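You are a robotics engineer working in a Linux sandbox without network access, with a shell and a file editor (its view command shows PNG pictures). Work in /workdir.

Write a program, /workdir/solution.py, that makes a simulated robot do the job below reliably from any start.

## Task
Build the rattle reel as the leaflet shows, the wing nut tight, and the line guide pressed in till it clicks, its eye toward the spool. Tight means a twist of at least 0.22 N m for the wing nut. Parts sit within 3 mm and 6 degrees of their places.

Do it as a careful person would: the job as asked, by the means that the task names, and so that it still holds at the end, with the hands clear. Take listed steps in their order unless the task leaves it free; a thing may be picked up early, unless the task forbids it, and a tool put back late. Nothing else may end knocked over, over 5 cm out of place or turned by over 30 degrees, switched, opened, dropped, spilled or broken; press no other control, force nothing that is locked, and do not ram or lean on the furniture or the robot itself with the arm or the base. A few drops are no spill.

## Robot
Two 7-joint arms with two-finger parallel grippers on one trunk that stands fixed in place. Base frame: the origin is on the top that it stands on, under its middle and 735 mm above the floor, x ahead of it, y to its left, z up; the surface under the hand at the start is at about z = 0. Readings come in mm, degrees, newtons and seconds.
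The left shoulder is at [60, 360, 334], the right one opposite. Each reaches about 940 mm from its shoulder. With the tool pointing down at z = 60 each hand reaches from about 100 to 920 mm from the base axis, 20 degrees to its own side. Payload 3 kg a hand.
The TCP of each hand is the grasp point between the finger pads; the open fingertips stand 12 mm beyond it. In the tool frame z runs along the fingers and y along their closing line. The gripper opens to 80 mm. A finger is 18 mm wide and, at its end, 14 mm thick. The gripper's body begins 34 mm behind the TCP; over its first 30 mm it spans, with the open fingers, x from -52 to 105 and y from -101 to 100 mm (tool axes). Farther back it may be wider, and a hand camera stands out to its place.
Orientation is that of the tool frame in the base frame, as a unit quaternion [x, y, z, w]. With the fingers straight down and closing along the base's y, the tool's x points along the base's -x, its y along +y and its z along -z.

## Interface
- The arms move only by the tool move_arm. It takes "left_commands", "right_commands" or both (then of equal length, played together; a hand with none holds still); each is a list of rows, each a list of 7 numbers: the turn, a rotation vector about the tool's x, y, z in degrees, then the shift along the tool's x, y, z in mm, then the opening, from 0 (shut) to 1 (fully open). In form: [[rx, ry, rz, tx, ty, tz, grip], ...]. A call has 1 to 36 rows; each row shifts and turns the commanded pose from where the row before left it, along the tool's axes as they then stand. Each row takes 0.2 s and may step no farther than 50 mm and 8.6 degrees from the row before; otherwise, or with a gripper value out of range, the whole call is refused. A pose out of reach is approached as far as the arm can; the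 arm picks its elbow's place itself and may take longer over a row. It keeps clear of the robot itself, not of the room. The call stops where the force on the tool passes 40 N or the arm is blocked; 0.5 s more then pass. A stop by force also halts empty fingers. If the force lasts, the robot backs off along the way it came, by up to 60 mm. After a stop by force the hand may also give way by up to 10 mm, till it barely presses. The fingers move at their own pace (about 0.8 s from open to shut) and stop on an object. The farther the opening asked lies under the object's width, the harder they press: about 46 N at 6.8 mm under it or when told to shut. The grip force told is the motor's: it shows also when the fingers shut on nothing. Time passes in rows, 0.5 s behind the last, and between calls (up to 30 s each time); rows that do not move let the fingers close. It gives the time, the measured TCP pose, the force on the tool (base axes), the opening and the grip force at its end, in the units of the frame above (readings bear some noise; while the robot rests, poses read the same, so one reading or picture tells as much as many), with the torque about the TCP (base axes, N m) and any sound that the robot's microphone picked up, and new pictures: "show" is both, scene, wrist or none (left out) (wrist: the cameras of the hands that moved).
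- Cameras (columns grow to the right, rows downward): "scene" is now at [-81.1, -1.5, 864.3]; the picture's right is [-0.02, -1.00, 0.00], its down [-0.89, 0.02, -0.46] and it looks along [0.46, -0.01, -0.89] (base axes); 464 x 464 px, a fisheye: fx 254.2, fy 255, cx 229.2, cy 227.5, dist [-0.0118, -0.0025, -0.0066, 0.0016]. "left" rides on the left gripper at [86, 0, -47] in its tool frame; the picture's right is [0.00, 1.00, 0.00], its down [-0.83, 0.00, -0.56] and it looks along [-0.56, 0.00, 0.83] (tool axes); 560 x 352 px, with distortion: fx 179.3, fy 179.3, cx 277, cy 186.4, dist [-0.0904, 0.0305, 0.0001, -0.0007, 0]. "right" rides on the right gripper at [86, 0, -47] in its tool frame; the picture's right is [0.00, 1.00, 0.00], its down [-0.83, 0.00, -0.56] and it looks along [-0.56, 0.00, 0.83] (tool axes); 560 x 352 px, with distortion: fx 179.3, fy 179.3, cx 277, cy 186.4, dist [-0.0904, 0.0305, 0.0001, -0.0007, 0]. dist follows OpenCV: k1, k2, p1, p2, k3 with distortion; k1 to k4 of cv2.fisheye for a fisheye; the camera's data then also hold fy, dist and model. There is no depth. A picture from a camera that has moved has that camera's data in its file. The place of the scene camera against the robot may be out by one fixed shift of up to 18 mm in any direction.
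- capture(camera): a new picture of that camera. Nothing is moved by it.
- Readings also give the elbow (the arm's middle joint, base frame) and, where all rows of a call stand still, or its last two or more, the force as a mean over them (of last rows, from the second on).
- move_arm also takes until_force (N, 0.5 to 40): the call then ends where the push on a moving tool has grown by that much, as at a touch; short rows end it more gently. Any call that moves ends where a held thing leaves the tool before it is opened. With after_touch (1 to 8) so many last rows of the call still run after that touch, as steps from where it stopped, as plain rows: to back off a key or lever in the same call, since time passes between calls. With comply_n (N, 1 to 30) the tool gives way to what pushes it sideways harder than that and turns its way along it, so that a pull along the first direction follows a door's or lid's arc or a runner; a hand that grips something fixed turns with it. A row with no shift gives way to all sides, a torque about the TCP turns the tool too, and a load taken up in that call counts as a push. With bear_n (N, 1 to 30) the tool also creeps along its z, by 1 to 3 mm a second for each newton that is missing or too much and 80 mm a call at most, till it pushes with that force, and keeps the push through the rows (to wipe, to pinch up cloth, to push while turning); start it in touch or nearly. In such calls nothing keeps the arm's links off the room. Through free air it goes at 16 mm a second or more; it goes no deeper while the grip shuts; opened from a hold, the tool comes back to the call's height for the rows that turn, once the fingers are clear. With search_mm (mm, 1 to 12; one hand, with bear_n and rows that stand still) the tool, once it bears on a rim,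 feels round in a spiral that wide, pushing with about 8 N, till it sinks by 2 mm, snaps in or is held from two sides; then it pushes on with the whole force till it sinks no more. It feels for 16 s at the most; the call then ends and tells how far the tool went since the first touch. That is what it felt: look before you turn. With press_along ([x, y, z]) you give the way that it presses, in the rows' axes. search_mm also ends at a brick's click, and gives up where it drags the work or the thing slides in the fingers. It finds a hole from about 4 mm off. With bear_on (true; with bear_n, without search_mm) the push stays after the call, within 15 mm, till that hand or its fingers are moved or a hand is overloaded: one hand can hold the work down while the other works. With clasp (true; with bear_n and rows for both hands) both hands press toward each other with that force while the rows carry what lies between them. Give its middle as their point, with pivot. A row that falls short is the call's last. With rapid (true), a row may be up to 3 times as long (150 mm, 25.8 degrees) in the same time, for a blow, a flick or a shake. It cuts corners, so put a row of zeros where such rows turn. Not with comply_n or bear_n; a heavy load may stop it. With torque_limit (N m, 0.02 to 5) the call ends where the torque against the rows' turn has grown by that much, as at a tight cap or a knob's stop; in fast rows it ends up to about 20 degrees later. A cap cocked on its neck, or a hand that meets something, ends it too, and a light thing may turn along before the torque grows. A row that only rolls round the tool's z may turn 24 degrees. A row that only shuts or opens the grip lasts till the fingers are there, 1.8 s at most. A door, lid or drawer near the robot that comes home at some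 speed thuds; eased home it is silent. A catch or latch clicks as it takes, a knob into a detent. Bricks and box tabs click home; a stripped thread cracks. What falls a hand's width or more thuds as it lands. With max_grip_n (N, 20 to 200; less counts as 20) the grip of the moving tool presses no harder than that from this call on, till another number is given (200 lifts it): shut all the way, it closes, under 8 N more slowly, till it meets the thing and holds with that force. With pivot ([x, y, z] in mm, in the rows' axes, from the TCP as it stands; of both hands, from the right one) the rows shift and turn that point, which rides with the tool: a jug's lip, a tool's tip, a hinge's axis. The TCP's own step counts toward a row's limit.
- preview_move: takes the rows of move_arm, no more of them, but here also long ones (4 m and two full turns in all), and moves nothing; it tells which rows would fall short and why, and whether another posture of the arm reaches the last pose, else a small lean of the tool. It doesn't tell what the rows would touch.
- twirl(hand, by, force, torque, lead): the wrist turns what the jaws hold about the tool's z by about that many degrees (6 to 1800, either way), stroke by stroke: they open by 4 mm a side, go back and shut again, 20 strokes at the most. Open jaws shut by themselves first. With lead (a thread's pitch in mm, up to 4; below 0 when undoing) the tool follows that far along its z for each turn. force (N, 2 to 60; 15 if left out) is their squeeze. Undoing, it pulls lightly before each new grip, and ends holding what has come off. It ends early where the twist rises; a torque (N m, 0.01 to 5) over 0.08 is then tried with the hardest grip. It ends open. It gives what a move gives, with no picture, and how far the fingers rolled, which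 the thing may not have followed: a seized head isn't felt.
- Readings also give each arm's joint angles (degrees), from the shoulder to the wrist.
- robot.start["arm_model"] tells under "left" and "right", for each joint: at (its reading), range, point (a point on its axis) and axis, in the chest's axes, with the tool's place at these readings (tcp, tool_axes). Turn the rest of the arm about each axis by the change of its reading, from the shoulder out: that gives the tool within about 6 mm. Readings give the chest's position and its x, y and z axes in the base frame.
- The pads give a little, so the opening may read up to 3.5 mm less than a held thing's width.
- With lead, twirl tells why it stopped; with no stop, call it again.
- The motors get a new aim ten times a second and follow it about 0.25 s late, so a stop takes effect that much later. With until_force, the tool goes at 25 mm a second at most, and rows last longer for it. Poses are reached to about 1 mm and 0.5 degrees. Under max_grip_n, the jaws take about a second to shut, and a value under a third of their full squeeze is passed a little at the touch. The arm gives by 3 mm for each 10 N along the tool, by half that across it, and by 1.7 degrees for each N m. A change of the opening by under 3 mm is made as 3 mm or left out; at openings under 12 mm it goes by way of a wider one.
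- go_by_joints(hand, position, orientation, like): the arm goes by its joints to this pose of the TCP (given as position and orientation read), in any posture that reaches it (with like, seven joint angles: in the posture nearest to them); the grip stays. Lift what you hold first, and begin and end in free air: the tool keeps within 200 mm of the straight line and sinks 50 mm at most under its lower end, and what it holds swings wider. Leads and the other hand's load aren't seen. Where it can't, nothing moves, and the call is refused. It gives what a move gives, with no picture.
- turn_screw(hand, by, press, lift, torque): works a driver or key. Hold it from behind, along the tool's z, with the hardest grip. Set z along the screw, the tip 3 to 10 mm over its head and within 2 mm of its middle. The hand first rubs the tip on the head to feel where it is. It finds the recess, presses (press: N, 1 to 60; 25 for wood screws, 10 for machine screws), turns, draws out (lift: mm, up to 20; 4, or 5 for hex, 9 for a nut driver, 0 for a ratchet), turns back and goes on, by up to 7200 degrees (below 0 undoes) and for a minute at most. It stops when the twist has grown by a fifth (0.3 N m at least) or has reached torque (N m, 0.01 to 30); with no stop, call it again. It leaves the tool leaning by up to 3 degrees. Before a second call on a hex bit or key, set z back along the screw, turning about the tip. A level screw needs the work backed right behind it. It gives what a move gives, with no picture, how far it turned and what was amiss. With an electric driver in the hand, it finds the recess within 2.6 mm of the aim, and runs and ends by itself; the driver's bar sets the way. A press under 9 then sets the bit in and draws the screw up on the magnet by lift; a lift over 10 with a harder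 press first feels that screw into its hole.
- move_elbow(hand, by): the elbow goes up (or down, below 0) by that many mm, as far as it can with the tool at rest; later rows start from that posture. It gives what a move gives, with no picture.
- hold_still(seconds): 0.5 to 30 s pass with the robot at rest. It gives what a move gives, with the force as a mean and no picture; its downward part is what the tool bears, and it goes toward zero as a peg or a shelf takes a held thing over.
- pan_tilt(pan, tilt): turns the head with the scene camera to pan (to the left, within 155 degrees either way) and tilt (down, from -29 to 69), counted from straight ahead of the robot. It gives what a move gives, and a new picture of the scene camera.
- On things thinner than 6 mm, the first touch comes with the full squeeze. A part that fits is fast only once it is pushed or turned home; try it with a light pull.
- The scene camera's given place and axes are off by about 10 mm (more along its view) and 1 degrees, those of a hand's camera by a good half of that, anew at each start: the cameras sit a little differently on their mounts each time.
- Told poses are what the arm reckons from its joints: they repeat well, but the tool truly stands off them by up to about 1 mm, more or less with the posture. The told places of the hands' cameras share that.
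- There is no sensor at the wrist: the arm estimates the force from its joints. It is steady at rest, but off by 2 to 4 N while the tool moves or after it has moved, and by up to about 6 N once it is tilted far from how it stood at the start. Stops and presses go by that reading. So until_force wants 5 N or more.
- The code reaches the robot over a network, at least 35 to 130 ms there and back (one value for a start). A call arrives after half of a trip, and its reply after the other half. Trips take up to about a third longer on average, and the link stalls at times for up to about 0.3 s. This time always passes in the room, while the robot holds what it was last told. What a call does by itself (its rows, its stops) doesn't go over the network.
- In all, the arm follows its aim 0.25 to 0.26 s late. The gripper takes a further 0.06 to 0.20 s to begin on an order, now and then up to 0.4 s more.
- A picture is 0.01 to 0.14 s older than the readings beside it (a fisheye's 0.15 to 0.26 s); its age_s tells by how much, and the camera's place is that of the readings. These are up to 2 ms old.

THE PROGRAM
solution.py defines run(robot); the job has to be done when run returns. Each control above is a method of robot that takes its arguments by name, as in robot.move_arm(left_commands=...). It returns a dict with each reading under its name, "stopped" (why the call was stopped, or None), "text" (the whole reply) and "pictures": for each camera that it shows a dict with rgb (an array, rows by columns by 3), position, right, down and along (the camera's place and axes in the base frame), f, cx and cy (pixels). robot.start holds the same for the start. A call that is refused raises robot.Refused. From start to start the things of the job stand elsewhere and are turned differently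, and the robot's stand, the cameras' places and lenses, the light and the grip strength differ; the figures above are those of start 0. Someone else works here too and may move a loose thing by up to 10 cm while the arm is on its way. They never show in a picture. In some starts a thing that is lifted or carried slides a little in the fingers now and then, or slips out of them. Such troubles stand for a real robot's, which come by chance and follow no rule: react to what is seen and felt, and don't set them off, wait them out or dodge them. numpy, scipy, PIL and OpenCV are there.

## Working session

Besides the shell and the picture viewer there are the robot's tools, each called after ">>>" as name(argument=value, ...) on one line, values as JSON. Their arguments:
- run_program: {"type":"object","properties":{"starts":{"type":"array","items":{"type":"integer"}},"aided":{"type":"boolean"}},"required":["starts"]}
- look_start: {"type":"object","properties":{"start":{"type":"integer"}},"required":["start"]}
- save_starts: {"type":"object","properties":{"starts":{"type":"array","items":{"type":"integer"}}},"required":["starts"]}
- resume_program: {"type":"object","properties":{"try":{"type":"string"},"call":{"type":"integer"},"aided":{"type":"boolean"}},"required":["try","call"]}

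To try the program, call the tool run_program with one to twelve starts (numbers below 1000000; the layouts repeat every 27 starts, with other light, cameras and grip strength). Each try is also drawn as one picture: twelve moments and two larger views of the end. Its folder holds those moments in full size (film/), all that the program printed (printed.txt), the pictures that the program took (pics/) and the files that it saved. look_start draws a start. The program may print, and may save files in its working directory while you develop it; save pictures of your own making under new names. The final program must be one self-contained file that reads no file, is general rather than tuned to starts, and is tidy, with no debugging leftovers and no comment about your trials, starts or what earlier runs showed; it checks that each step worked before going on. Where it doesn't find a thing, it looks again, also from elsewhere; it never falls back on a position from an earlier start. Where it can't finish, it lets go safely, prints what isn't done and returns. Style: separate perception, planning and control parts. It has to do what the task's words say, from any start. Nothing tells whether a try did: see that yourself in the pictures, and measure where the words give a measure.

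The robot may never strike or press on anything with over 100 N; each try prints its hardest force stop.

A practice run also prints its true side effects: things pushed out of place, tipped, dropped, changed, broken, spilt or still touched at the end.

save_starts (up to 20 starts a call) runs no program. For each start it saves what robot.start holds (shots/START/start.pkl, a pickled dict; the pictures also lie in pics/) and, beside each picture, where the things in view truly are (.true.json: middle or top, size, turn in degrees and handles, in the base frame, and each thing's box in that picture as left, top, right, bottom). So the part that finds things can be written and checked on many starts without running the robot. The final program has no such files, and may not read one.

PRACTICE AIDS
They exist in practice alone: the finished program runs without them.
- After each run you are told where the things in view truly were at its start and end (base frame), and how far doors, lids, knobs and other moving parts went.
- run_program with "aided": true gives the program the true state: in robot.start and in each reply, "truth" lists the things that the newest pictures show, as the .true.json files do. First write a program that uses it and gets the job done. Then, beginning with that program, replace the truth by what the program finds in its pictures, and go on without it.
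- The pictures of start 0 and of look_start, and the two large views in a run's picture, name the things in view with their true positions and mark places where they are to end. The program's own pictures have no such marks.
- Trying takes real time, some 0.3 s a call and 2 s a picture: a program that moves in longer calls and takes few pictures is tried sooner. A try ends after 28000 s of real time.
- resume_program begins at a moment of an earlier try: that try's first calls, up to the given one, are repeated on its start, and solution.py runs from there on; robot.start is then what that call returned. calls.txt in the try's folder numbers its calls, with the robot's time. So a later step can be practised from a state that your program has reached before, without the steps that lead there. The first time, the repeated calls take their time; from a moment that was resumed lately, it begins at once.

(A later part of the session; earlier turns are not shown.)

```bash
cd /workdir; cat src/g_job.py
```

```text
# ======================================================================================
# The job
# ======================================================================================

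class Step(NamedTuple):
    """One step of the leaflet. Heights are those of the part over its seat."""

    name: str
    carrier: str
    seats: list             # on the carrier
    rims: tuple             # the heights at which the part has to find its way in
    gap: float = 0.0        # the height at which it is let go
    fall: float = 0.0       # the greatest such height, where the hand has no room lower down
    fall_cost: float = 1.0

    @property
    def headroom(self):
        return self.rims[0] + 10


STEPS = [
    Step("spacer", "bracket", [(*AXLE_AT, 19)], (97,), fall=75, fall_cost=0.01),
    Step("bushing", "bracket", [(*AXLE_AT, 31)], (85,)),
    Step("red half", "bracket", [(*AXLE_AT, 31)], (85, 69), fall=16, fall_cost=0.03),
    Step("bell", "red half", [(*at, DISC_TOP) for at in BELL_PINS], (29, 11), gap=3, fall=8, fall_cost=0.1),
    Step("rung", "red half", [(*at, 4) for at in RUNG_HOLES], (8,), gap=3),
    Step("cream half", "red half", [(0, 0, 44)], (41, 25, 12)),
    Step("washer", "bracket", [(*AXLE_AT, 100)], (16,), fall=6, fall_cost=0.05),
    Step("wing nut", "bracket", [(*AXLE_AT, NUT_SEAT + THREAD)], (5.5,), gap=1.5),
    Step("guide", "bracket", [(*GUIDE_HOLE_AT, 10)], (9,), gap=3),
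]
SCATTERED = {"red half": 1, "cream half": 1, "bell": 3, "spacer": 1, "wing nut": 1}
SPARE_TRIES, FRUITLESS_SEARCHES, MOST_BALKS = 14, 3, 3
PRESSES = (22, 30, 36, 40)
# For each try at a seat: by how much a held part has to match better elsewhere to count as slid.
MARGINS = (0.25, 1.0, 0.1)

# Places of the hands over the board for a look at everything: x, y, z, heading, lean.
LOOKOUTS = {
    "right": [(200, -70, 190, -20, -25), (230, -10, 170, 90, -10), (200, -50, 190, 190, -20)],
    "left": [(-90, -20, 190, 180, -25), (-40, -50, 170, -90, -10), (20, -10, 190, 0, -25), (-60, -20, 190, 80, -15)],
}
SEARCH_SPOTS = [(x, y, 0) for y in (-60, -230, 90) for x in (0, -170, 170, -340, 340)]


class Scout:
    """Moves the cameras about to find things."""

    def __init__(self, rig):
        self.rig, self.scene, self.arms = rig, rig.scene, rig.arms
        self.last_seen, self.failures = {}, Counter()

    def look_out(self, hand):
        arm, views = self.arms[hand], []
        for x, y, z, heading, lean in LOOKOUTS[hand]:
            if self.rig.travel(arm, self.scene.board.pose @ Pose([x, y, z], tool_down(heading, lean)), floor=150):
                views.append(arm.look())
        return views

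    def survey(self):
        """Fixes the places of the board and of the cameras, and finds the parts."""
        scene = self.scene
        for arm in self.arms.values():
            arm.move([arm.aim.shifted(max(350 - arm.aim.p[2], 0) * EZ)])
        views = {hand: self.look_out(hand) or self.look_out(hand) for hand in LOOKOUTS}
        for hand in HANDS:
            board, bracket = scene.board.at(scene.board.pose), scene.bracket.at(scene.bracket.pose)
            if not views[hand] or calibrate(views[hand], board, bracket) < FOUND:
                raise Stuck(f"the {hand} hand's camera doesn't show the board")
            if hand == HANDS[0]:
                scene.board.pose, scene.bracket.pose = (b.pose.shifted(-board.pose.p[2] * EZ) for b in (board, bracket))
            self.arms[hand].correct(scene.bracket.pose.p - bracket.pose.p)
            for view in views[hand]:
                view.drift = view.drift + self.arms[hand].offset
            learn_board_colour(views[hand], scene)
        views = views["left"] + views["right"]
        scene.leaflet.pose = scene.board.pose @ LEAFLET_BEHIND_BOARD
        locate_leaflet(views, scene)
        scene.loose = [Body(SHAPES[name], scene.board.pose @ Pose(at), name) for name in HOLDERS for at in HOLDERS[name]]
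        for name, count in SCATTERED.items():
            self.turns_up(views, name, count)

    def looks_at(self, place, count, wanted=lambda pose: True, **kinds):
        """Views of the place from different sides, as they are taken."""
        headings = []
        for arm, pose in viewpoints(place, list(self.arms.values()), Relief(self.scene.solids()), **kinds):
            heading = twist_of(pose.R)
            if len(headings) < count and all(abs(wrap(heading - other)) > 70 for other in headings) and wanted(pose):
                if self.rig.travel(arm, pose):
                    headings.append(heading)
                    yield self.rig.look(arm, place)

    def looks_round(self, part):
        """Views from up to three sides where nothing stands before the part."""
        def unhidden(pose):
            points = part.pose(part.shape.corners)
            hidden = sum(body.hides(pose(CAMERA_IN_TOOL.p), points) for body in self.scene.solids(part))
            return np.mean(hidden == 0) > 0.45

        return self.looks_at(part.middle, 3, unhidden)

    def look_closely(self, part):
        """Takes what a near look finds round this candidate into the scene; a faint rod has to show the same pose."""
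        views = list(self.looks_round(part))
        for agreement, seen in self.scene.candidates(views, part.name, 1, near=part.middle, reach=32, least=0.35):
            same = np.linalg.norm(seen.middle - part.middle) < 2.5 and abs(seen.pose.axis @ part.pose.axis) > 0.995
            if part.name not in RODS or agreement > SURE or same:
                self.scene.loose.append(seen)
                return True
        self.scene.empty_spots.append(part.middle)
        return False

    def turns_up(self, views, name, count=1, **where):
        """Searches the views for so many parts, and looks closely at what isn't plain; tells whether all are found."""
        for agreement, part in self.scene.candidates(views, name, count + 1, **where):
            if agreement > PLAIN and name not in RODS:
                self.scene.loose.append(part)
            elif not self.look_closely(part):
                continue
            count -= 1
            if count == 0:
                return True
        return False

    def find_near(self, name, spot):
        views = list(self.looks_at(np.array([*spot[:2], 60.0]), 3))
        return self.turns_up(views, name, near=spot, reach=180, least=0.35)

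    def find(self, name):
        """Looks for a part round where it was last seen, then from the lookouts, then spot by spot."""
        if self.failures[name] >= FRUITLESS_SEARCHES:
            raise Stuck(f"the {name} is nowhere to be seen")
        if not (name in self.last_seen and self.find_near(name, self.last_seen[name])
                or self.turns_up([view for hand in LOOKOUTS for view in self.look_out(hand)], name)
                or any(self.find_near(name, spot) for spot in self.scene.board.pose(SEARCH_SPOTS))):
            self.failures[name] += 1
            self.scene.empty_spots.clear()

    def find_missing(self):
        """Looks for each part that is neither fitted nor known to lie somewhere."""
        for step in STEPS:
            for _ in range(len(step.seats) - sum(body.name == step.name for body in self.scene.loose + self.scene.built)):
                self.find(step.name)

    def verify(self, arm, part, felt):
        """Checks, from other sides if need be, that the part sits in its place; felt says that it was felt to."""
        scene, views = self.scene, []
        for view in itertools.chain([self.rig.look(arm, part.middle)], self.looks_round(part)):
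            views.append(view)
            if scene.shows(view, part):
                return
        hanging = scene.hanging(views, part)
        if hanging:
            scene.loose.append(hanging)
        if hanging or scene.search(views, part.name, near=part.middle, reach=200, least=SURE) or not felt:
            scene.built.remove(part)
            self.last_seen[part.name] = part.middle
            raise Mishap(f"the {part.name} didn't stay in its place")
        print(f"The {part.name} was felt to go in, but can't be seen there.")

    def inspect_rungs(self):
        """Looks down on the spool; a rung that doesn't stand upright in its hole counts as loose again."""
        scene = self.scene
        views = list(self.looks_at(scene.axle + 70 * EZ, 2, heights=(68,), leans=(-35,), ahead=30))
        scene.refit_spool(views)
        for rung in [body for body in scene.built if body.name == "rung"]:
            share, seen = scene.stance_of(views, rung)
            if views and (share < 0.5 or seen.pose.tilt > 5):
                scene.built.remove(rung)
                scene.loose += [seen] * (share >= 0.5)
                self.last_seen["rung"] = rung.middle
                raise Mishap("a rung doesn't stand upright")


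class Builder:
    """Takes the leaflet's steps one by one."""

    def __init__(self, robot, board_pose):
        self.scene = Scene(board_pose)
        self.rig = Rig(robot, self.scene)
        self.scout = Scout(self.rig)
        self.arms = list(self.rig.arms.values())
        self.tight, self.clicked, self.balks = False, False, Counter()

    def free_seats(self, step):
        seats = [self.scene.fitted(step.carrier).pose @ Pose(at) for at in step.seats]
        taken = [body.pose.p for body in self.scene.built if body.name == step.name]
        return [seat for seat in seats if all(np.linalg.norm(seat.p - p) > 12 for p in taken)]

    def goal_of(self, step):
        seats = self.free_seats(step)
        if step.name == "bell":
            seats.sort(key=lambda seat: np.linalg.norm(seat.p - self.rig.arms["right"].chain.shoulder))
        yaws = range(0, 360, 15 if step.name == "wing nut" else PERIODS.get(step.name, 15))
        costs = [0.0, 4.0] if step.name == "guide" else [0.0] * len(yaws)
        return Goal([seats[0] @ Pose(R=turn(EZ, yaw)) for yaw in yaws], costs, step.fall, step.fall_cost)

    def choose(self, step, goal):
        """Choices for one of the step's parts; a part that no hand can get at is pushed out of its place."""
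        parts = sorted((part for part in self.scene.loose if part.name == step.name), key=lambda part: self.balks[part])
        parts = [part for part in parts if part.lowest > goal.seats[0].p[2] - 10] or parts[:3]
        for roundabout in (False, True):
            plans = [plan(part, goal, self.scene, self.arms, roundabout, balked=self.balks[part] == 1)
                     for part in parts if self.balks[part] < MOST_BALKS]
            choices = min(filter(None, plans), key=lambda way: way.best().cost + 5 * self.balks[way.part], default=None)
            if choices and (roundabout or choices.best().cost < EASY_ENOUGH):
                return choices
        if parts:
            self.shove(parts[0])
        raise Mishap(f"no {step.name} lies where a hand can take it")

    def shove(self, part):
        """Pushes a part out of a place where it can't be taken, and leaves it to be looked for again."""
        self.scout.last_seen[part.name] = part.middle
        for arm, opening, start, end in shoves(part, self.scene, self.arms)[:30]:
            arm.opening = opening
            if self.rig.travel(arm, start.shifted(max(part.highest + 32 - start.p[2], 60) * EZ), [start, end]):
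                self.rig.look(arm, part.middle)
                arm.shove(start, end)
                self.scout.last_seen[part.name] = part.middle + end.p - start.p
                break
        self.scene.loose.remove(part)

    def fetch(self, choices, headroom):
        """Takes the part in a hand by the best transfer that the arm can follow; gives that, or None."""
        scene, rig, part = self.scene, self.rig, choices.part
        for _ in range(24):
            transfer = choices.best()
            if transfer is None:
                break
            arm, grip = rig.arms[transfer.hand], transfer.grip
            pick, place = part.pose @ grip.pose, transfer.seat @ grip.pose
            arm.opening = grip.width + ROOM_TO_TAKE
            if not rig.travel(arm, pick.shifted((max(part.highest + 32, 82) - pick.p[2]) * EZ), [pick]):
                choices.reject(transfer, placing=False)
            elif not rig.can_carry(arm, pick, place.shifted(headroom * EZ), place.shifted(transfer.fall * EZ)):
                choices.reject(transfer, placing=True)
            else:
                self.scout.last_seen[part.name] = part.middle
                if not scene.confirm(rig.look(arm, part.middle), part):
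                    raise Mishap(f"the {part.name} isn't where it was")
                if np.linalg.norm((part.pose @ grip.pose).p - pick.p) > 3.5:
                    raise Mishap(f"the {part.name} lies a little off")
                if not rig.can_take(arm, part, grip):
                    choices.reject(transfer, placing=False)
                    continue
                taken = arm.take(part, grip)
                scene.loose.remove(part)
                if not taken:
                    scene.empty_spots.append(part.middle)
                    raise Mishap(f"the fingers missed the {part.name}")
                return transfer
        for arm in self.arms:
            rig.park(arm)
        return None

    def check_hold(self, arm):
        if not arm.holds():
            name, arm.held = arm.held.name, None
            self.scout.last_seen[name] = arm.pose.p
            arm.set_opening(arm.grip.width + ROOM_TO_LEAVE)
            raise Slip(f"the {name} slipped out of the fingers")

    def carry(self, arm, seat, headroom):
        self.check_hold(arm)
        place = seat @ arm.held.pose.inverse()
        arrived = self.rig.travel(arm, place.shifted(headroom * EZ))
        self.check_hold(arm)
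        if not arrived:
            raise Mishap(f"the arm didn't get there with the {arm.held.name}")

    def put_aside(self, arm, transfer):
        part = arm.held
        self.carry(arm, transfer.seat, transfer.fall + 25)
        arm.lower(transfer.seat @ part.pose.inverse(), end=transfer.fall - 0.5)
        arm.let_go()
        arm.rise(62, 20.0)
        part = part.at(landed(part, transfer.seat))
        self.scout.last_seen[part.name] = part.middle
        self.scene.loose.append(part)
        self.scene.confirm(self.rig.look(arm, part.middle), part)

    def free_hand(self, arm):
        """Puts down what the hand still holds after a mishap."""
        part, = arm.load()
        goal = goal_aside(part, self.scene, self.arms, held=True)
        grip = arm.grip._replace(pose=arm.held.pose.inverse())
        choices = Choices(part, goal, self.scene, [arm], [grip], held=True) if goal.seats else None
        while arm.held:
            transfer = choices and choices.best()
            if not transfer:
                raise Stuck(f"there is no place to put the {part.name} down")
            try:
                self.put_aside(arm, transfer)
            except Mishap:
                choices.reject(transfer, placing=True)

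    def study_hold(self, arm, view, margin):
        """Finds how the part sits in the fingers; the hand rises for that if something hides the part."""
        held, = arm.load()
        hidden = len(visible_edges(view, held, self.scene.solids())[0]) < 0.85 * len(visible_edges(view, held)[0])
        if hidden:
            arm.rise(55, 20.0)
            view = arm.look()
            held, = arm.load()
        self.check_hold(arm)
        self.held_share = refit_held(view, held, arm.grip, self.scene.solids(), margin)
        arm.held.pose = arm.pose.inverse() @ held.pose
        if hidden:
            arm.move([arm.aim.shifted(-55 * EZ)], step=15.0)

    def align(self, arm, step, seat, margin):
        """Brings the held part over its seat and looks at it; gives the height at which it is to be let go."""
        scene, carrier = self.scene, self.scene.fitted(step.carrier)
        self.carry(arm, carrier.pose @ seat, step.headroom)
        view = self.rig.look(arm, carrier.pose(seat.p) + step.rims[0] * EZ)
        if step.carrier == "red half":
            scene.refit_spool([view], arm.load())
        self.study_hold(arm, view, margin)
        place, width = carrier.pose @ seat @ arm.held.pose.inverse(), round(arm.width)
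        cost, fall = room_cost(Relief(scene.solids()), place, finger_points(width + ROOM_TO_LEAVE, width),
                               max(step.fall, step.gap) + 2.5, step.fall_cost)
        if np.isinf(cost) or not arm.can_follow([place.shifted(fall * EZ)]):
            raise Mishap(f"the {step.name} has slid too far in the fingers")
        return max(fall, step.gap)

    def work_down(self, arm, step, seat):
        """Lets the cream half right itself where it has stopped, and turns it afresh while it hangs on the rungs."""
        for spin in (0, 0, 3, -3, 0, 6, -6, 0):
            half, = arm.load()
            start = half.pose.p
            arm.let_go()
            self.scene.follow_down(self.rig.look(arm, half.middle), half, seat)
            if half.pose.p[2] < seat.p[2] + 4:
                return
            arm.move([arm.aim.shifted(half.pose.p - start)], step=4.0)
            if not arm.pinch(half, arm.grip):
                break
            arm.rise(4)
            self.study_hold(arm, self.rig.look(arm, half.middle), MARGINS[0])
            place = seat @ Pose(R=turn(EZ, spin)) @ arm.held.pose.inverse()
            arm.move([Pose([*place.p[:2], arm.aim.p[2]], place.R)], swing=4.0)
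            arm.lower(place, step.rims)
        arm.let_go()
        raise Stuck("the cream half won't go onto the rungs")

    def bring_in(self, arm, step, seat):
        """Takes the held part into this seat on its carrier."""
        carrier, hold = self.scene.fitted(step.carrier), arm.held.pose
        for margin in MARGINS:
            arm.held.pose = hold
            end = self.align(arm, step, seat, margin)
            inside = arm.insert(carrier.pose @ seat, step.rims, end, snug="half" in step.name)
            self.check_hold(arm)
            if inside:
                break
            arm.rise(step.headroom - arm.height_over(carrier.pose @ seat))
        else:
            raise Mishap(f"the {step.name} won't go in")
        if step.name == "guide":
            self.clicked = arm.press(carrier.pose @ seat @ arm.held.pose.inverse(), PRESSES)
        elif step.name == "cream half" and arm.height_over(carrier.pose @ seat) > 2.5:
            self.work_down(arm, step, carrier.pose @ seat)

    def fit_part(self, arm, step, transfer):
        """Fits the held part and checks that it sits there; one that slips out over its seat may have dropped into it."""
        carrier, place = self.scene.fitted(step.carrier), transfer.seat @ transfer.grip.pose
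        seat, felt = carrier.pose.inverse() @ transfer.seat, True
        try:
            self.bring_in(arm, step, seat)
        except Slip:
            felt = False
            if np.linalg.norm((arm.pose.p - place.p)[:2]) > 25:
                raise
        arm.let_go()
        self.scene.built.append(Body(SHAPES[step.name], carrier.pose @ seat, step.name))
        arm.rise(max(place.p[2] + step.headroom, 150, arm.aim.p[2]) - arm.aim.p[2], 20.0)
        self.scout.verify(arm, self.scene.built[-1], felt)

    def place_part(self, step):
        """One move of the step's part: to its seat if it can go there, else aside."""
        if step.name == "cream half":
            self.scout.inspect_rungs()
        goal = self.goal_of(step)
        choices = self.choose(step, goal)
        transfer = self.fetch(choices, step.headroom if choices.goal is goal else 40)
        self.balks[choices.part] += transfer is None
        if transfer and choices.goal is goal:
            self.fit_part(self.rig.arms[transfer.hand], step, transfer)
        elif transfer:
            self.put_aside(self.rig.arms[transfer.hand], transfer)

    def tighten(self):
        """Screws the wing nut down from where it sits on its thread."""
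        nut, home = self.scene.fitted("wing nut"), self.scene.axle[2] + NUT_SEAT
        for arm, grasp in screwing_poses(nut, self.arms):
            arm.opening = 40.0
            if self.rig.travel(arm, grasp.shifted(45 * EZ), [grasp]):
                self.rig.look(arm, nut.middle)
                tight, turned = arm.screw_down(grasp, nut.pose.p[2] - home)
                arm.rise(45)
                self.scene.refit_nut(self.rig.look(arm, nut.middle), max(nut.pose.p[2] - turned * PITCH / 360, home))
                self.scout.verify(arm, nut, tight)
                self.tight = tight and nut.pose.p[2] < home + 3.5
                break
        if not self.tight:
            raise Mishap("the wing nut isn't tight on the washer")

    def push_guide(self):
        """Presses on the guide's eye with the shut fingers."""
        guide = self.scene.fitted("guide")
        top = np.array([*guide.pose.p[:2], guide.highest])
        for arm, pose in viewpoints(top, self.arms, Relief(self.scene.solids(guide)), (FINGERTIP + 8,), (0,)):
            arm.opening = 0.0
            if self.rig.travel(arm, pose.shifted(20 * EZ), [pose]):
                arm.clicked = False
                arm.move([pose], step=5.0)
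                self.clicked = arm.press(pose.shifted(-8 * EZ), PRESSES)
                arm.rise(60, 20.0)
                return

    def move_away(self, part):
        """Puts a part where it is clearly easier to take."""
        trouble = trouble_to_take(part, self.scene, self.arms)
        limit = max(trouble - 2, AWKWARD)
        choices = detour(part, self.scene, self.arms, lambda: trouble_to_take(part, self.scene, self.arms) < limit)
        transfer = choices and self.fetch(choices, 40)
        if transfer:
            self.put_aside(self.rig.arms[transfer.hand], transfer)
        elif trouble > TOO_HARD:
            self.shove(part)

    def attempt(self, action, *arguments):
        """Runs the action once all parts are accounted for; after a mishap, it frees the hands."""
        self.scout.find_missing()
        try:
            action(*arguments)
        except Mishap as mishap:
            print(f"Trying again: {mishap}.")
            for arm in self.arms:
                if arm.held:
                    self.free_hand(arm)

    def make_room(self):
        """Moves the later parts that lie awkwardly to better places, while the spool isn't yet in the way."""
        for name in ("wing nut", "bell", "cream half"):
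            for attempt in range(SCATTERED[name] + 3):
                self.scout.find_missing()
                awkward = [part for part in self.scene.loose
                           if part.name == name and trouble_to_take(part, self.scene, self.arms) > AWKWARD]
                if not awkward:
                    break
                self.attempt(self.move_away, awkward[attempt % len(awkward)])

    def steps_left(self):
        return [step for step in STEPS if sum(body.name == step.name for body in self.scene.built) < len(step.seats)]

    def build(self):
        self.scout.survey()
        self.assemble()

    def assemble(self):
        tries = Counter()
        while steps := self.steps_left():
            step = steps[0]
            tries[step.name] += 1
            if tries[step.name] > SPARE_TRIES + 2 * len(step.seats):
                raise Stuck(f"the work doesn't get on to the {step.name}")
            if step.name == "red half" and tries[step.name] == 1:
                self.make_room()
            if step.name == "guide" and not self.tight:
                self.attempt(self.tighten)
            else:
                self.attempt(self.place_part, step)
        if not self.clicked:
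            self.push_guide()

    def withdraw(self):
        """Sets down what is still in a hand, right below it, and takes the hands out of the way."""
        for arm in self.arms:
            if arm.held:
                arm.lower(arm.aim.shifted(-arm.load()[0].lowest * EZ))
                arm.let_go()
                arm.rise(40)
        for arm in sorted(self.arms, key=lambda arm: arm.parked):
            self.rig.park(arm)

    def undone(self):
        return ([f"the {step.name} isn't fitted" for step in self.steps_left()] +
                ["the wing nut isn't tight"] * (not self.tight) + ["the guide hasn't clicked"] * (not self.clicked))


def locate_board(robot):
    """The board's pose from the head's camera, which looks about if need be."""
    picture = robot.start["pictures"]["scene"]
    for pan, tilt in ((-30, 60), (30, 60), (0, 45), (-70, 55), (70, 55), (0, 65)):
        if pose := find_board(View(picture, Mount())):
            return pose
        picture = robot.pan_tilt(pan=pan, tilt=tilt)["pictures"]["scene"]
    return None


def run(robot):
    board_pose = locate_board(robot)
    if board_pose is None:
        print("Not done: the parts board is nowhere to be seen, and nothing is built.")
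        return
    builder = Builder(robot, board_pose)
    for work in (builder.build, builder.withdraw):
        try:
            work()
        except (Stuck, robot.Refused) as trouble:
            print(f"Stopping: {trouble}.")
    undone = builder.undone()
    print(f"Not done: {'; '.join(undone)}." if undone else "The reel is built.")
```

```bash
cd /workdir; cat src/f_control.py
```

```text
# ======================================================================================
# Control
# ======================================================================================

class Stuck(Exception):
    """A step that the robot can't do."""


class Mishap(Exception):
    """Something that went wrong, which a new try may put right."""


class Slip(Mishap):
    """A part has left the fingers."""


class Arm:
    """One arm: its readings, the pose that it was last told, and its camera."""

    TIGHT = 0.55  # N m as read; the reading may be 0.2 over the true twist

    def __init__(self, robot, hand):
        self.robot, self.hand = robot, hand
        self.mount, self.chain = Mount(), Chain(robot.start, hand)
        self.held, self.grip, self.parked, self.clicked = None, None, False, False
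        self.offset = np.zeros(3)
        self.read(robot.start)
        self.aim = self.pose
        self.opening = FULL_OPENING if self.width > 75 else self.width

    def read(self, reply):
        def reading(name):
            return np.array(reply[f"{self.hand}_{name}"], float)

        self.reply = reply
        self.pose = Pose(reading("position") + self.offset, Rotation.from_quat(reading("orientation")).as_matrix())
        self.width = float(reading("width"))
        self.force, self.torque = reading("wrist_force"), reading("wrist_torque")
        self.joints = reading("joint angles")
        self.clicked |= any(sound in str(reply.get("heard")) for sound in ("click", "snap"))

    def rows_through(self, poses, step=48.0, swing=8.4):
        """Rows that lead from the aim through the poses, each with the aim that it leaves."""
        rows, start = [], self.aim
        for goal in poses:
            spin = Rotation.from_matrix(start.R.T @ goal.R).as_rotvec(degrees=True)
            count = int(max(np.linalg.norm(goal.p - start.p) / step, np.linalg.norm(spin) / swing)) + 1
            shift, R = (goal.p - start.p) / count, Rotation.from_rotvec(spin / count, degrees=True).as_matrix()
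            for _ in range(count):
                row = [*(spin / count), *(shift @ start.R), self.opening / FULL_OPENING]
                start = Pose(start.p + shift, start.R @ R)
                rows.append(([float(x) for x in row], start))
        return rows

    def send(self, rows, **options):
        self.read(self.robot.move_arm(**{f"{self.hand}_commands": rows}, **options))
        return not self.reply["stopped"] and "out of reach" not in self.reply["text"]

    def move(self, poses, step=48.0, swing=8.4, **options):
        """Goes through the poses; tells whether the arm got to the end."""
        rows = self.rows_through(poses, step, swing)
        for first in range(0, len(rows), 36):
            chunk = rows[first:first + 36]
            before, self.aim = self.aim, chunk[-1][1]
            if not self.send([row for row, _ in chunk], **options):
                self.resume_from_stop(before)
                return False
            self.follow_reading()
        return True

    def resume_from_stop(self, before):
        if "row's line" in (self.reply["stopped"] or "") and np.allclose(before.R, self.aim.R, atol=1e-3):
            way = unit(self.aim.p - before.p)
            self.aim = self.aim.shifted(way * (way @ (self.pose.p - self.aim.p)))
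            if np.linalg.norm(self.aim.p - self.pose.p) < 2.0:
                return
        self.aim = self.pose

    def follow_reading(self):
        """Draws the reckoned aim toward the reading: in free air the arm keeps that close to it."""
        spin = Rotation.from_matrix(self.pose.R @ self.aim.R.T).as_rotvec()
        gap = self.pose.p - self.aim.p
        if np.linalg.norm(self.force) < 6.0:
            self.aim = Pose(self.pose.p - np.clip(0.7 * gap, -0.45, 0.45),
                            Rotation.from_rotvec(0.25 * spin).as_matrix() @ self.aim.R)

    def can_follow(self, poses):
        stride = len(poses) // 16 + 1
        poses = poses[:2] + poses[2:-3:stride] + poses[2:][-3:]
        rows = [row for row, _ in self.rows_through(poses, step=600.0, swing=90.0)]
        try:
            return "fall short" not in self.robot.preview_move(**{f"{self.hand}_commands": rows})["text"]
        except self.robot.Refused:
            return False

    def take_posture(self, joints):
        """Goes to about these joint angles, through free air; tells whether it got there."""
        if np.abs(self.joints - joints).max() < 15:
            return True
        goal = self.chain.pose_at(joints)
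        try:
            self.read(self.robot.go_by_joints(hand=self.hand, position=goal.p.tolist(), like=list(joints),
                                              orientation=Rotation.from_matrix(goal.R).as_quat().tolist()))
        except self.robot.Refused:
            return False
        self.aim = self.pose
        return not self.reply["stopped"]

    def spare_forearm(self, things):
        """Lifts an elbow that has sunk, if the forearm would near things as the hand goes down; False on a stop."""
        postures = np.vstack([self.chain.postures([self.pose])[0], self.joints])
        upright_elbow, elbow = self.chain.forward(postures)[0][:, 3, 2]
        if elbow < upright_elbow - 40 and Relief(things).rise(self.chain.link_points(postures), -1)[1] > -self.pose.p[2]:
            self.read(self.robot.move_elbow(hand=self.hand, by=float(upright_elbow - elbow)))
            self.aim = self.pose
        return not self.reply["stopped"]

    def still_row(self):
        return [0.0] * 6 + [self.opening / FULL_OPENING]

    def set_opening(self, opening, **options):
        self.opening = float(np.clip(opening, 0, FULL_OPENING))
        self.send([self.still_row()] * 2, **options)

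    def rise(self, by, step=5.0):
        """Goes straight up, slowly at first."""
        slow = [self.aim.shifted(k * EZ) for k in (4, 8, 12) if k < by]
        return self.move([*slow, self.aim.shifted(by * EZ)], step=step)

    def lower(self, goal, rims=(), end=0.0, up=EZ):
        """Feels its way down to end mm over the goal, slowest near the rims; gives how far it fell short."""
        heights = [max(self.aim.p[2] - goal.p[2], end + 0.1)]
        while heights[-1] > end:
            near = min(abs(heights[-1] - 1 - rim) for rim in (*rims, 0)) < 4
            heights.append(max(heights[-1] - (1.5 if near else 4.5), end))
        self.move([goal.shifted(height * up / up[2]) for height in heights[1:]], until_force=8)
        return self.pose.p[2] - goal.p[2] - end

    def take(self, part, grip):
        """Comes down on the part from right above it, pinches it and lifts it; tells whether it has it."""
        pick, self.clicked = part.pose @ grip.pose, False
        up = part.pose.axis if part.pose.tilt < 25 else EZ
        self.move([pick.shifted((part.highest + 18 - pick.p[2]) * up / up[2])])
        if self.lower(pick, up=up) < 2.5 and self.pinch(part, grip):
            self.move([self.aim.shifted(10 * up), self.aim.shifted(10 * up + 16 * EZ)], step=5.0)
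            return True
        self.rise(part.highest + 30 - self.aim.p[2], 10.0)
        return False

    def pinch(self, part, grip):
        """Shuts the fingers on the part, and opens them again unless they find its width; tells which."""
        pose = self.pose.inverse() @ part.pose
        self.set_opening(0)
        if -4.5 < self.width - grip.width < 3.5 and self.width > 1.0:
            self.held = part.at(pose.shifted(-pose(grip.pinch)[1] * EY))
            self.grip = grip._replace(width=self.width)
            return True
        self.set_opening(max(grip.width, self.width) + ROOM_TO_TAKE)
        return False

    def holds(self):
        return self.width > max(self.grip.width - 5.0, 1.0)

    def let_go(self):
        self.set_opening(self.grip.width + 1 + ROOM_TO_LEAVE)
        self.held = None

    def height_over(self, seat):
        """How far the held part is over its seat."""
        return self.pose(self.held.pose.p)[2] - seat.p[2]

    def insert(self, seat, rims, end, snug):
        """Lowers the held part over its rims, pecking about where it meets one; tells whether it is in.

        The pecks go farthest along the pads, where the part may have slid unseen. A snug part may bind
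        as soon as it enters its second rim, and would then pull out what it sits on.
        """
        place, deep = seat @ self.held.pose.inverse(), rims[1] - 0.8 if snug else rims[-1] - 4.0
        frame = turn(EZ, twist_of(place.R))
        shifts = [r * toward(a + first) for r, first in ((0.9, 0), (1.7, 30)) for a in (0, 180, 60, 240, 120, 300)]
        shifts += [side * r * EX for r in (2.6, 3.8, 5.0) for side in (1, -1)]
        self.move([place.shifted((rims[0] + 4) * EZ)], step=4.0)
        self.lower(place, rims, end)
        for shift in [*shifts, None]:
            height = self.height_over(seat)
            caught = height < rims[0] - 4.0 and (shift is None or np.linalg.norm(shift) > 2)
            if not self.holds() or not self.reply["stopped"] or height < max(end + 1.0, deep) or caught:
                return self.holds()
            if shift is not None:
                peck = place.shifted(frame @ shift)
                self.move([Pose([*p[:2], self.pose.p[2] + 3], place.R) for p in (self.aim.p, peck.p)])
                self.lower(peck, rims, end)
        return False

    def press(self, place, forces):
        """Presses down past the place, each time harder, till something clicks; tells whether it did."""
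        for force in forces:
            if not self.clicked:
                self.move([place.shifted(-22 * EZ)], step=1.5, until_force=force)
        return self.clicked

    def shove(self, start, end):
        """Comes down, and pushes what lies before the fingers as far as it goes easily."""
        if self.lower(start) < 2.5:
            self.move([end], step=5.0, until_force=8)
            self.move([self.aim.shifted(4 * unit(start.p - end.p))])
        self.rise(70, 20.0)

    def roll(self, by, rest=0, **options):
        """Turns the tool clockwise about its own axis, and rests for some rows; gives how far it got."""
        before, count = twist_of(self.pose.R), int(np.ceil(by / 12))
        self.send([[0, 0, by / count, 0, 0, 0, self.opening / FULL_OPENING]] * count + [self.still_row()] * rest, **options)
        self.aim = self.pose
        return by / 2 + wrap(before - twist_of(self.pose.R) - by / 2)

    def stroke(self, **options):
        """Turns the pinched nut as far as the wrist has room, in small steps once it resists; gives (tight, how far)."""
        room = max(self.chain.roll_sense * (self.joints[6] - self.chain.limits[:, 6].mean()) + 75, 5.0)
        turned = self.roll(room, torque_limit=0.25, **options)
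        for _ in range(40):
            if (self.torque[2] > 0.2 or self.reply["stopped"]) and turned < room + 50:
                turned += self.roll(3, rest=3)
                if self.torque[2] > self.TIGHT:
                    return True, turned
            elif turned < room - 3:
                turned += self.roll(room - turned, torque_limit=0.25)
        return False, turned

    def screw_down(self, grasp, depth):
        """Turns a wing nut down by up to that depth, from this pose of the tool on it; gives (tight, how far)."""
        tight, total, start = False, 0.0, grasp.shifted(EZ)
        if self.lower(start) > 2.5:
            return tight, total
        for stroke in range(20):
            self.move([start])
            self.set_opening(0)
            pinched = self.width > 12
            if pinched:
                tight, turned = self.stroke(**({"bear_n": 5} if stroke in (0, 1, 14) else {}))
                total += turned
            self.set_opening(50)
            self.aim = self.pose
            if tight or not pinched:
                break
            over = Pose(grasp.p + (1 - min(total * PITCH / 360, depth)) * EZ, tool_down(twist_of(self.pose.R)))
            start = over @ Pose(R=turn(EZ, -180))
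            self.move([over, over @ Pose(R=turn(EZ, -90)), start])
        return tight, total

    def look(self):
        self.send([self.still_row()], show="wrist")
        view = View(self.reply["pictures"][self.hand], self.mount, self.pose.shifted(-self.offset), self.width)
        view.drift = self.offset.copy()
        return view

    def correct(self, offset):
        """Takes note of how far the tool truly stands off its told place."""
        self.pose, self.aim = self.pose.shifted(offset - self.offset), self.aim.shifted(offset - self.offset)
        self.offset = offset.copy()

    def load(self):
        return [] if self.held is None else [self.held.at(self.pose @ self.held.pose)]

    def cloud(self):
        """Points on the hand and on what it holds, in the tool's frame."""
        held = [] if self.held is None else [self.held.pose(self.held.shape.skin(4.0))]
        opening = round(max(self.width, self.opening))
        return np.vstack([palm_points(), finger_points(opening, opening), *held])


class Rig:
    """Both arms, moved round the things of the scene; one is parked while the other works."""

    # Joint angles clear of the board: to set off from, and to wait in. Waiting, the right arm turns its
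    # shoulder edgewise to the board, which leaves the left hand the most room.
    READY = {"left": (15, -33, 0, 136, 0, 78, 0), "right": (-20, -10, 0, 128, 0, 62, 0)}
    WAITING = {"left": READY["left"], "right": (40, -22, -125, 100, -20, 85, 0)}
    CRUISE = 85.0

    def __init__(self, robot, scene):
        self.scene = scene
        self.arms = {hand: Arm(robot, hand) for hand in HANDS}

    def travel(self, arm, goal, then=(), floor=CRUISE):
        """Takes the hand to the goal by a clear way, if it can then go on and back up; tells whether it got there."""
        for other in self.arms.values():
            if other is not arm:
                self.park(other)
        if arm.parked:
            arm.take_posture(self.READY[arm.hand])
        return self.drive(arm, goal, [*then, goal.shifted(max(170 - goal.p[2], 1) * EZ)], floor)

    def ways(self, arm, start, joints, goal, cloud, floor=CRUISE):
        hubs = [self.scene.board.pose([x, 0, 0]) for x in (0, 200)] + [arm.chain.shoulder + 430 * EX]
        return routes(arm.chain, joints, start, goal, cloud, Relief(self.scene.solids()), floor, hubs)

    def drive(self, arm, goal, then, floor):
        for way in self.ways(arm, arm.aim, arm.joints, goal, arm.cloud(), floor):
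            if arm.can_follow(way + list(then)):
                arm.parked = False
                return arm.move(way[:-1]) and arm.spare_forearm(self.scene.solids()) and arm.move(way[-1:])
        return False

    def can_take(self, arm, part, grip):
        """Whether the arm, which stands over the part, has the reach and the room for this grip."""
        pick, fingers = part.pose @ grip.pose, finger_points(grip.width + ROOM_TO_TAKE, grip.width)
        return np.isfinite(room_cost(Relief(self.scene.solids(part)), pick, fingers, 1.5, 0)[0]) and arm.can_follow([pick])

    def can_carry(self, arm, pick, above, place):
        """Whether the arm, which stands over the pick, can go on from there to the place."""
        ways = self.ways(arm, pick, arm.joints, above, arm.cloud(), self.CRUISE + 50)
        return any(arm.can_follow([pick, *way, place]) for way in ways)

    def look(self, arm, focus):
        """A picture from the hand, whose place is put right by the board and the bracket in it."""
        view = arm.look()
        self.scene.register(view, focus, arm.load())
        arm.correct(view.drift)
        return view

    def unwind(self, arm):
        """Gets an arm out of a cramped posture: high up by any way, and from there joint by joint."""
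        ready = self.READY[arm.hand]
        for way in escapes(arm.aim, arm.cloud(), Relief(self.scene.solids())):
            if arm.can_follow(way):
                return arm.move(way) and (arm.take_posture(ready) or self.drive(arm, arm.chain.pose_at(ready), (), 150.0))
        return False

    def park(self, arm):
        arm.parked = arm.parked or self.drive(arm, arm.chain.pose_at(self.READY[arm.hand]), (), 150.0) or self.unwind(arm)
        if not arm.parked:
            raise Stuck(f"the {arm.hand} arm can't get out of the way")
        arm.take_posture(self.WAITING[arm.hand])
```

```bash
cd /workdir; cat dev/x_dbg.py dev/rec.py dev/x_last.py dev/off.py | head -220
```

```text
# ---- development driver
import traceback, base64, zlib
np.set_printoptions(precision=1, suppress=True, linewidth=170)
VIEWS = []; LOG = open('log.txt', 'w'); _print = print
def log(*a, **k): _print(*a, file=LOG, flush=True, **k)
SAID = Counter()
def print(*a, **k):
    SAID[str(a)] += 1; log(*a, **k)
    if SAID[str(a)] < 3: _print(*a, **k)
def truth_near(robot, name, p):
    c = [t for t in (robot.truth or []) if NAMES.get(t['name']) == name and np.linalg.norm(np.array(t['centre']) - p) < 25]
    return min(c, key=lambda t: np.linalg.norm(np.array(t['centre']) - p)) if c else None
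def hook(cls, name, after=None, before=None):
    f = getattr(cls, name)
    def g(self, *a, **k):
        b = before(self, *a, **k) if before else None
        r = f(self, *a, **k)
        if after: after(self, r, b, *a, **k)
        return r
    setattr(cls, name, g)
def _look(arm, v, b): VIEWS.append((v, pack(v, hand=arm.hand, n=arm.robot.n, truth=arm.robot.truth, held=None if arm.held is None else (arm.held.name, arm.held.pose.p, arm.held.pose.R))))
def _flush():
    for i, x in enumerate(VIEWS):
        if isinstance(x, tuple): x[1]['drift'] = x[0].drift; x[1]['mount'] = (x[0].mount.error.p, x[0].mount.error.R); x[1]['board_colour'] = x[0].mount.board_colour; VIEWS[i] = x[1]
hook(Arm, 'look', _look)
def _fetch(B, T, p0, C, headroom):
    if T is None: log(' no transfer'); return
    arm = B.rig.arms[T.hand]; part = C.part
    log(' take%s %s c%.1f lean %d hd %.0f>%.0f fall %.0f agr %.2f moved' % ('' if headroom != 40 else ' ASIDE tilt %.0f>%.0f' % (part.pose.tilt, T.seat.tilt), T.hand[0], T.cost, np.degrees(np.arcsin(-arm.pose.R[2, 0])), twist_of(arm.pose.R), twist_of((T.seat @ T.grip.pose).R), T.fall, B.scene.agreement), part.pose.p - p0, 'w %.1f/%.0f' % (arm.width, T.grip.width))
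hook(Builder, 'fetch', _fetch, lambda B, C, *a: C.part.pose.p)
def _align(B, end, h0, arm, step, seat, margin):
    log(' held %.2f end %.1f d' % (B.held_share, end), arm.held.pose(arm.grip.pinch) - h0(arm.grip.pinch), Rotation.from_matrix(arm.held.pose.R @ h0.R.T).as_rotvec(degrees=True), 'off', arm.offset, ('yaw %.1f' % B.scene.fitted('red half').pose.yaw if step.carrier != 'bracket' else ''))
hook(Builder, 'align', _align, lambda B, arm, *a: arm.held.pose)
def _lower(arm, short, b, place, rims=(), end=0, up=None):
    if arm.reply['stopped']: log('  touch', 'holding' if arm.held else 'empty', arm.pose.p - place.p, 'F', arm.force)
hook(Arm, 'lower', _lower)
_so = Arm.set_opening
def _set(arm, o, **k):
    _so(arm, o, **k)
    if o == 0: arm.closed = arm.width
Arm.set_opening = _set
hook(Arm, 'take', lambda arm, r, b, part, grip: r or log('  missed', arm.hand, getattr(arm, 'closed', None), grip.width, grip.pose.local(grip.pinch), grip.pinch, arm.pose.axis))
def _shows(sc, r, b, view, part):
    t = truth_near(ROBOT, part.name, part.middle)
    log(' seen %s %.2f n%d' % (r, sc.share, sc.count), sc.seen.pose.p - part.pose.p, 'true', t and (np.array(t['centre']) - part.middle, t['yaw'], t['tilt']))
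hook(Scene, 'shows', _shows)
def _search(sc, r, b, views, name, *a, **k): log(' search', name, len(views), [(round(q, 2), x.middle.round(), round(x.pose.tilt)) for q, x in r])
hook(Scene, 'candidates', _search)
hook(Rig, 'unwind', lambda rig, r, b, arm: print('  UNWIND', arm.hand, r))
hook(Arm, 'shove', lambda arm, r, b, s, e: print('  SHOVE', arm.hand, s.p, e.p, s.axis))
hook(Arm, 'spare_forearm', lambda arm, r, b, rel: arm.robot.n > b[0] and print('  ELBOW', arm.hand, arm.pose.p, b[1], arm.joints, r), lambda arm, rel: (arm.robot.n, arm.joints))
def state(B):
    P = lambda q: (q.p, q.R)
    return dict(fixed=[P(b.pose) for b in (B.scene.board, B.scene.bracket, B.scene.leaflet)], loose=[(b.name, P(b.pose)) for b in B.scene.loose], built=[(b.name, P(b.pose)) for b in B.scene.built],
                arms={h: (P(a.mount.error), a.mount.board_colour, a.offset, a.parked, a.opening) for h, a in B.rig.arms.items()}, model={k: MODEL[k] for k in ('arm_model', 'chest position', 'chest axes')})
def restore(robot, S):
    robot.start = {**robot.start, **S['model']}
    B = Builder(robot, Pose(*S['fixed'][0])); sc = B.scene; sc.bracket.pose = Pose(*S['fixed'][1]); sc.leaflet.pose = Pose(*S['fixed'][2])
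    sc.loose, sc.built = ([Body(SHAPES[n], Pose(*p), n) for n, p in S[k]] for k in ('loose', 'built'))
    B.tight = S.get('tight', False); B.scout.last_seen = S.get('last_seen', {})
    for h, (e, c, o, pk, op) in S['arms'].items():
        a = B.rig.arms[h]; a.mount.error = Pose(*e); a.mount.board_colour = c; a.correct(o); a.parked = pk; a.opening = op
    return B
STATES = {}
def _attempt(B, action, *a):
    if len(B.scene.built) >= globals().get('LAST', 99): raise Stuck('LAST')
    _flush(); k = len(B.scene.built); st = (ROBOT.n, dict(state(B), tight=B.tight, last_seen=dict(B.scout.last_seen))); STATES.setdefault(k, st); STATES['c%d' % ROBOT.n] = st
    log(k, action.__name__, getattr(a[0], 'name', '') if a else '', 'call', ROBOT.n, 't %.0f' % ROBOT.last['time'], 'short', ROBOT.short)
hook(Builder, 'attempt', None, _attempt)
hook(Arm, 'screw_down', lambda arm, r, b, *a: print('  screwed', r[0], round(r[1]), arm.torque[2]))
hook(Arm, 'stroke', lambda arm, r, b, **k: log('  stroke', r[0], round(r[1]), arm.pose.p, arm.force, arm.torque[2], arm.width, arm.joints[[2, 6]]))
hook(Scene, 'stance_of', lambda sc, r, b, v, rung: log('  stance %.2f %.0f' % (r[0], r[1].pose.tilt), len(v)))
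_mv = Arm.move
def _move(arm, poses, *a, **k):
    r = _mv(arm, poses, *a, **k)
    if k.get('until_force', 0) > 8: log('  press', k['until_force'], arm.pose.p, arm.clicked)
    elif not r and 'until_force' not in k: print('  STOP', arm.robot.n, arm.pose.p, (arm.reply['stopped'] or 'reach')[:90])
    return r
Arm.move = _move
def run(robot):
    global MODEL, ROBOT
    ROBOT = robot = Rec(robot); B = None
    try:
        if 'RESUME' in globals():
            first, S = pickle.loads(zlib.decompress(base64.b64decode(RESUME))); B = restore(robot, S); MODEL = robot.start; robot.n = BASE
            experiment(B) if 'experiment' in globals() else B.assemble()
        else:
            MODEL = robot.start; B = Builder(robot, locate_board(robot)); B.build()
        B.withdraw(); print('END call', robot.n, 't %.0f' % robot.last['time'], 'short', robot.short, len(B.undone()))
    except Exception:
        print('FAIL at', B and len(B.scene.built), 'call', robot.n, traceback.format_exc()[-120:].replace('\n', ' ')); log(traceback.format_exc()); log(robot.last['text'][:500])
    _flush(); pickle.dump(dict(views=VIEWS, states=STATES, previews=robot.previews), open('data.pkl', 'wb'))
hook(Arm, 'take_posture', lambda arm, r, b, j: (r and np.abs(arm.joints - j).max() < 15) or print('  POSTURE', arm.hand, r, b, arm.joints, arm.reply['stopped']), lambda arm, j: arm.joints)


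# ---- development recorder
import pickle, time as _time
NAMES = {"spool spacer": "spacer", "spool bushing": "bushing", "red spool half": "red half", "cream spool half": "cream half", "reel bell": "bell", "spool rung": "rung", "drag washer": "washer", "wing nut": "wing nut", "line guide": "guide"}
class Rec:
    def __init__(s, robot):
        s._r = robot; s.start = robot.start; s.Refused = robot.Refused; s.n = 0; s.truth = robot.start.get("truth"); s.last = robot.start; s.spent = {}; s.previews = []; s.short = 0
    def __getattr__(s, name):
        f = getattr(s._r, name)
        def call(*a, **k):
            t = _time.time(); r = f(*a, **k); s.n += 1
            key = name + ('+pic' if r.get('pictures') else ''); c = s.spent.setdefault(key, [0, 0.]); c[0] += 1; c[1] += _time.time() - t
            if r.get("truth"): s.truth = r["truth"]
            if name == 'preview_move':
                h = list(k)[0][:-9]; s.previews.append((h, s.last[h + '_position'], s.last[h + '_orientation'], s.last[h + '_joint angles'], list(k.values())[0], r['text'])); s.short += 'fall short' in r['text']
            elif 'time' in r:
                s.last = r
                odd = [l for l in r['text'].split('\n') if l and not l.startswith(('left', 'right', 'time', 'chest', 'head', 'stopped in', 'stops so far', 'hardest'))]
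                if odd: log('  ODD', s.n, odd, [q for q in r if not q.startswith(('left', 'right', 'time', 'chest', 'head', 'stopped', 'text', 'truth', 'pictures'))])
                if 'out of reach' in r['text']: print('  REACH', s.n, r['text'][:200].replace('\n', ' | '))
            return r
        return call
def pack(view, **k):
    return dict(jpg=cv2.imencode('.png', view.rgb)[1], focal=view.focal, centre=view.centre, dist=view.dist, tool=(view.tool.p, view.tool.R), opening=view.opening, **k)
LAST = 6
import sys,time; sys.path.insert(0,'dev')
from tools import *
from tools import _A
def builder(run,k):
    d=pickle.load(open(glob.glob('runs/'+run)[0]+'/data.pkl','rb')); sc,arms=loadstate(d,k)
    for h in arms: arms[h].hand=h
    B=Builder.__new__(Builder); B.scene=sc; B.arms=list(arms.values()); B.rig=_A(); B.rig.arms=arms; B.scout=_A(); B.scout.last_seen={}; B.balks=Counter(); B.shove=lambda part: setattr(B,"shoved",shoves(part,sc,B.arms)); return B
def show(C,goal,n=4):
    for i in range(n):
        T=C.best()
        if T is None: print('  none'); break
        a,b=C.part.pose@T.grip.pose,T.seat@T.grip.pose
        print('  ','direct' if C.goal is goal else 'aside',T.hand,'c%.1f'%T.cost,'pick hd %.0f'%twist_of(a.R),a.axis,'place',b.p.round(),'hd %.0f'%twist_of(b.R),b.axis,'tilt %.0f'%T.seat.tilt); C.reject(T,False)
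```

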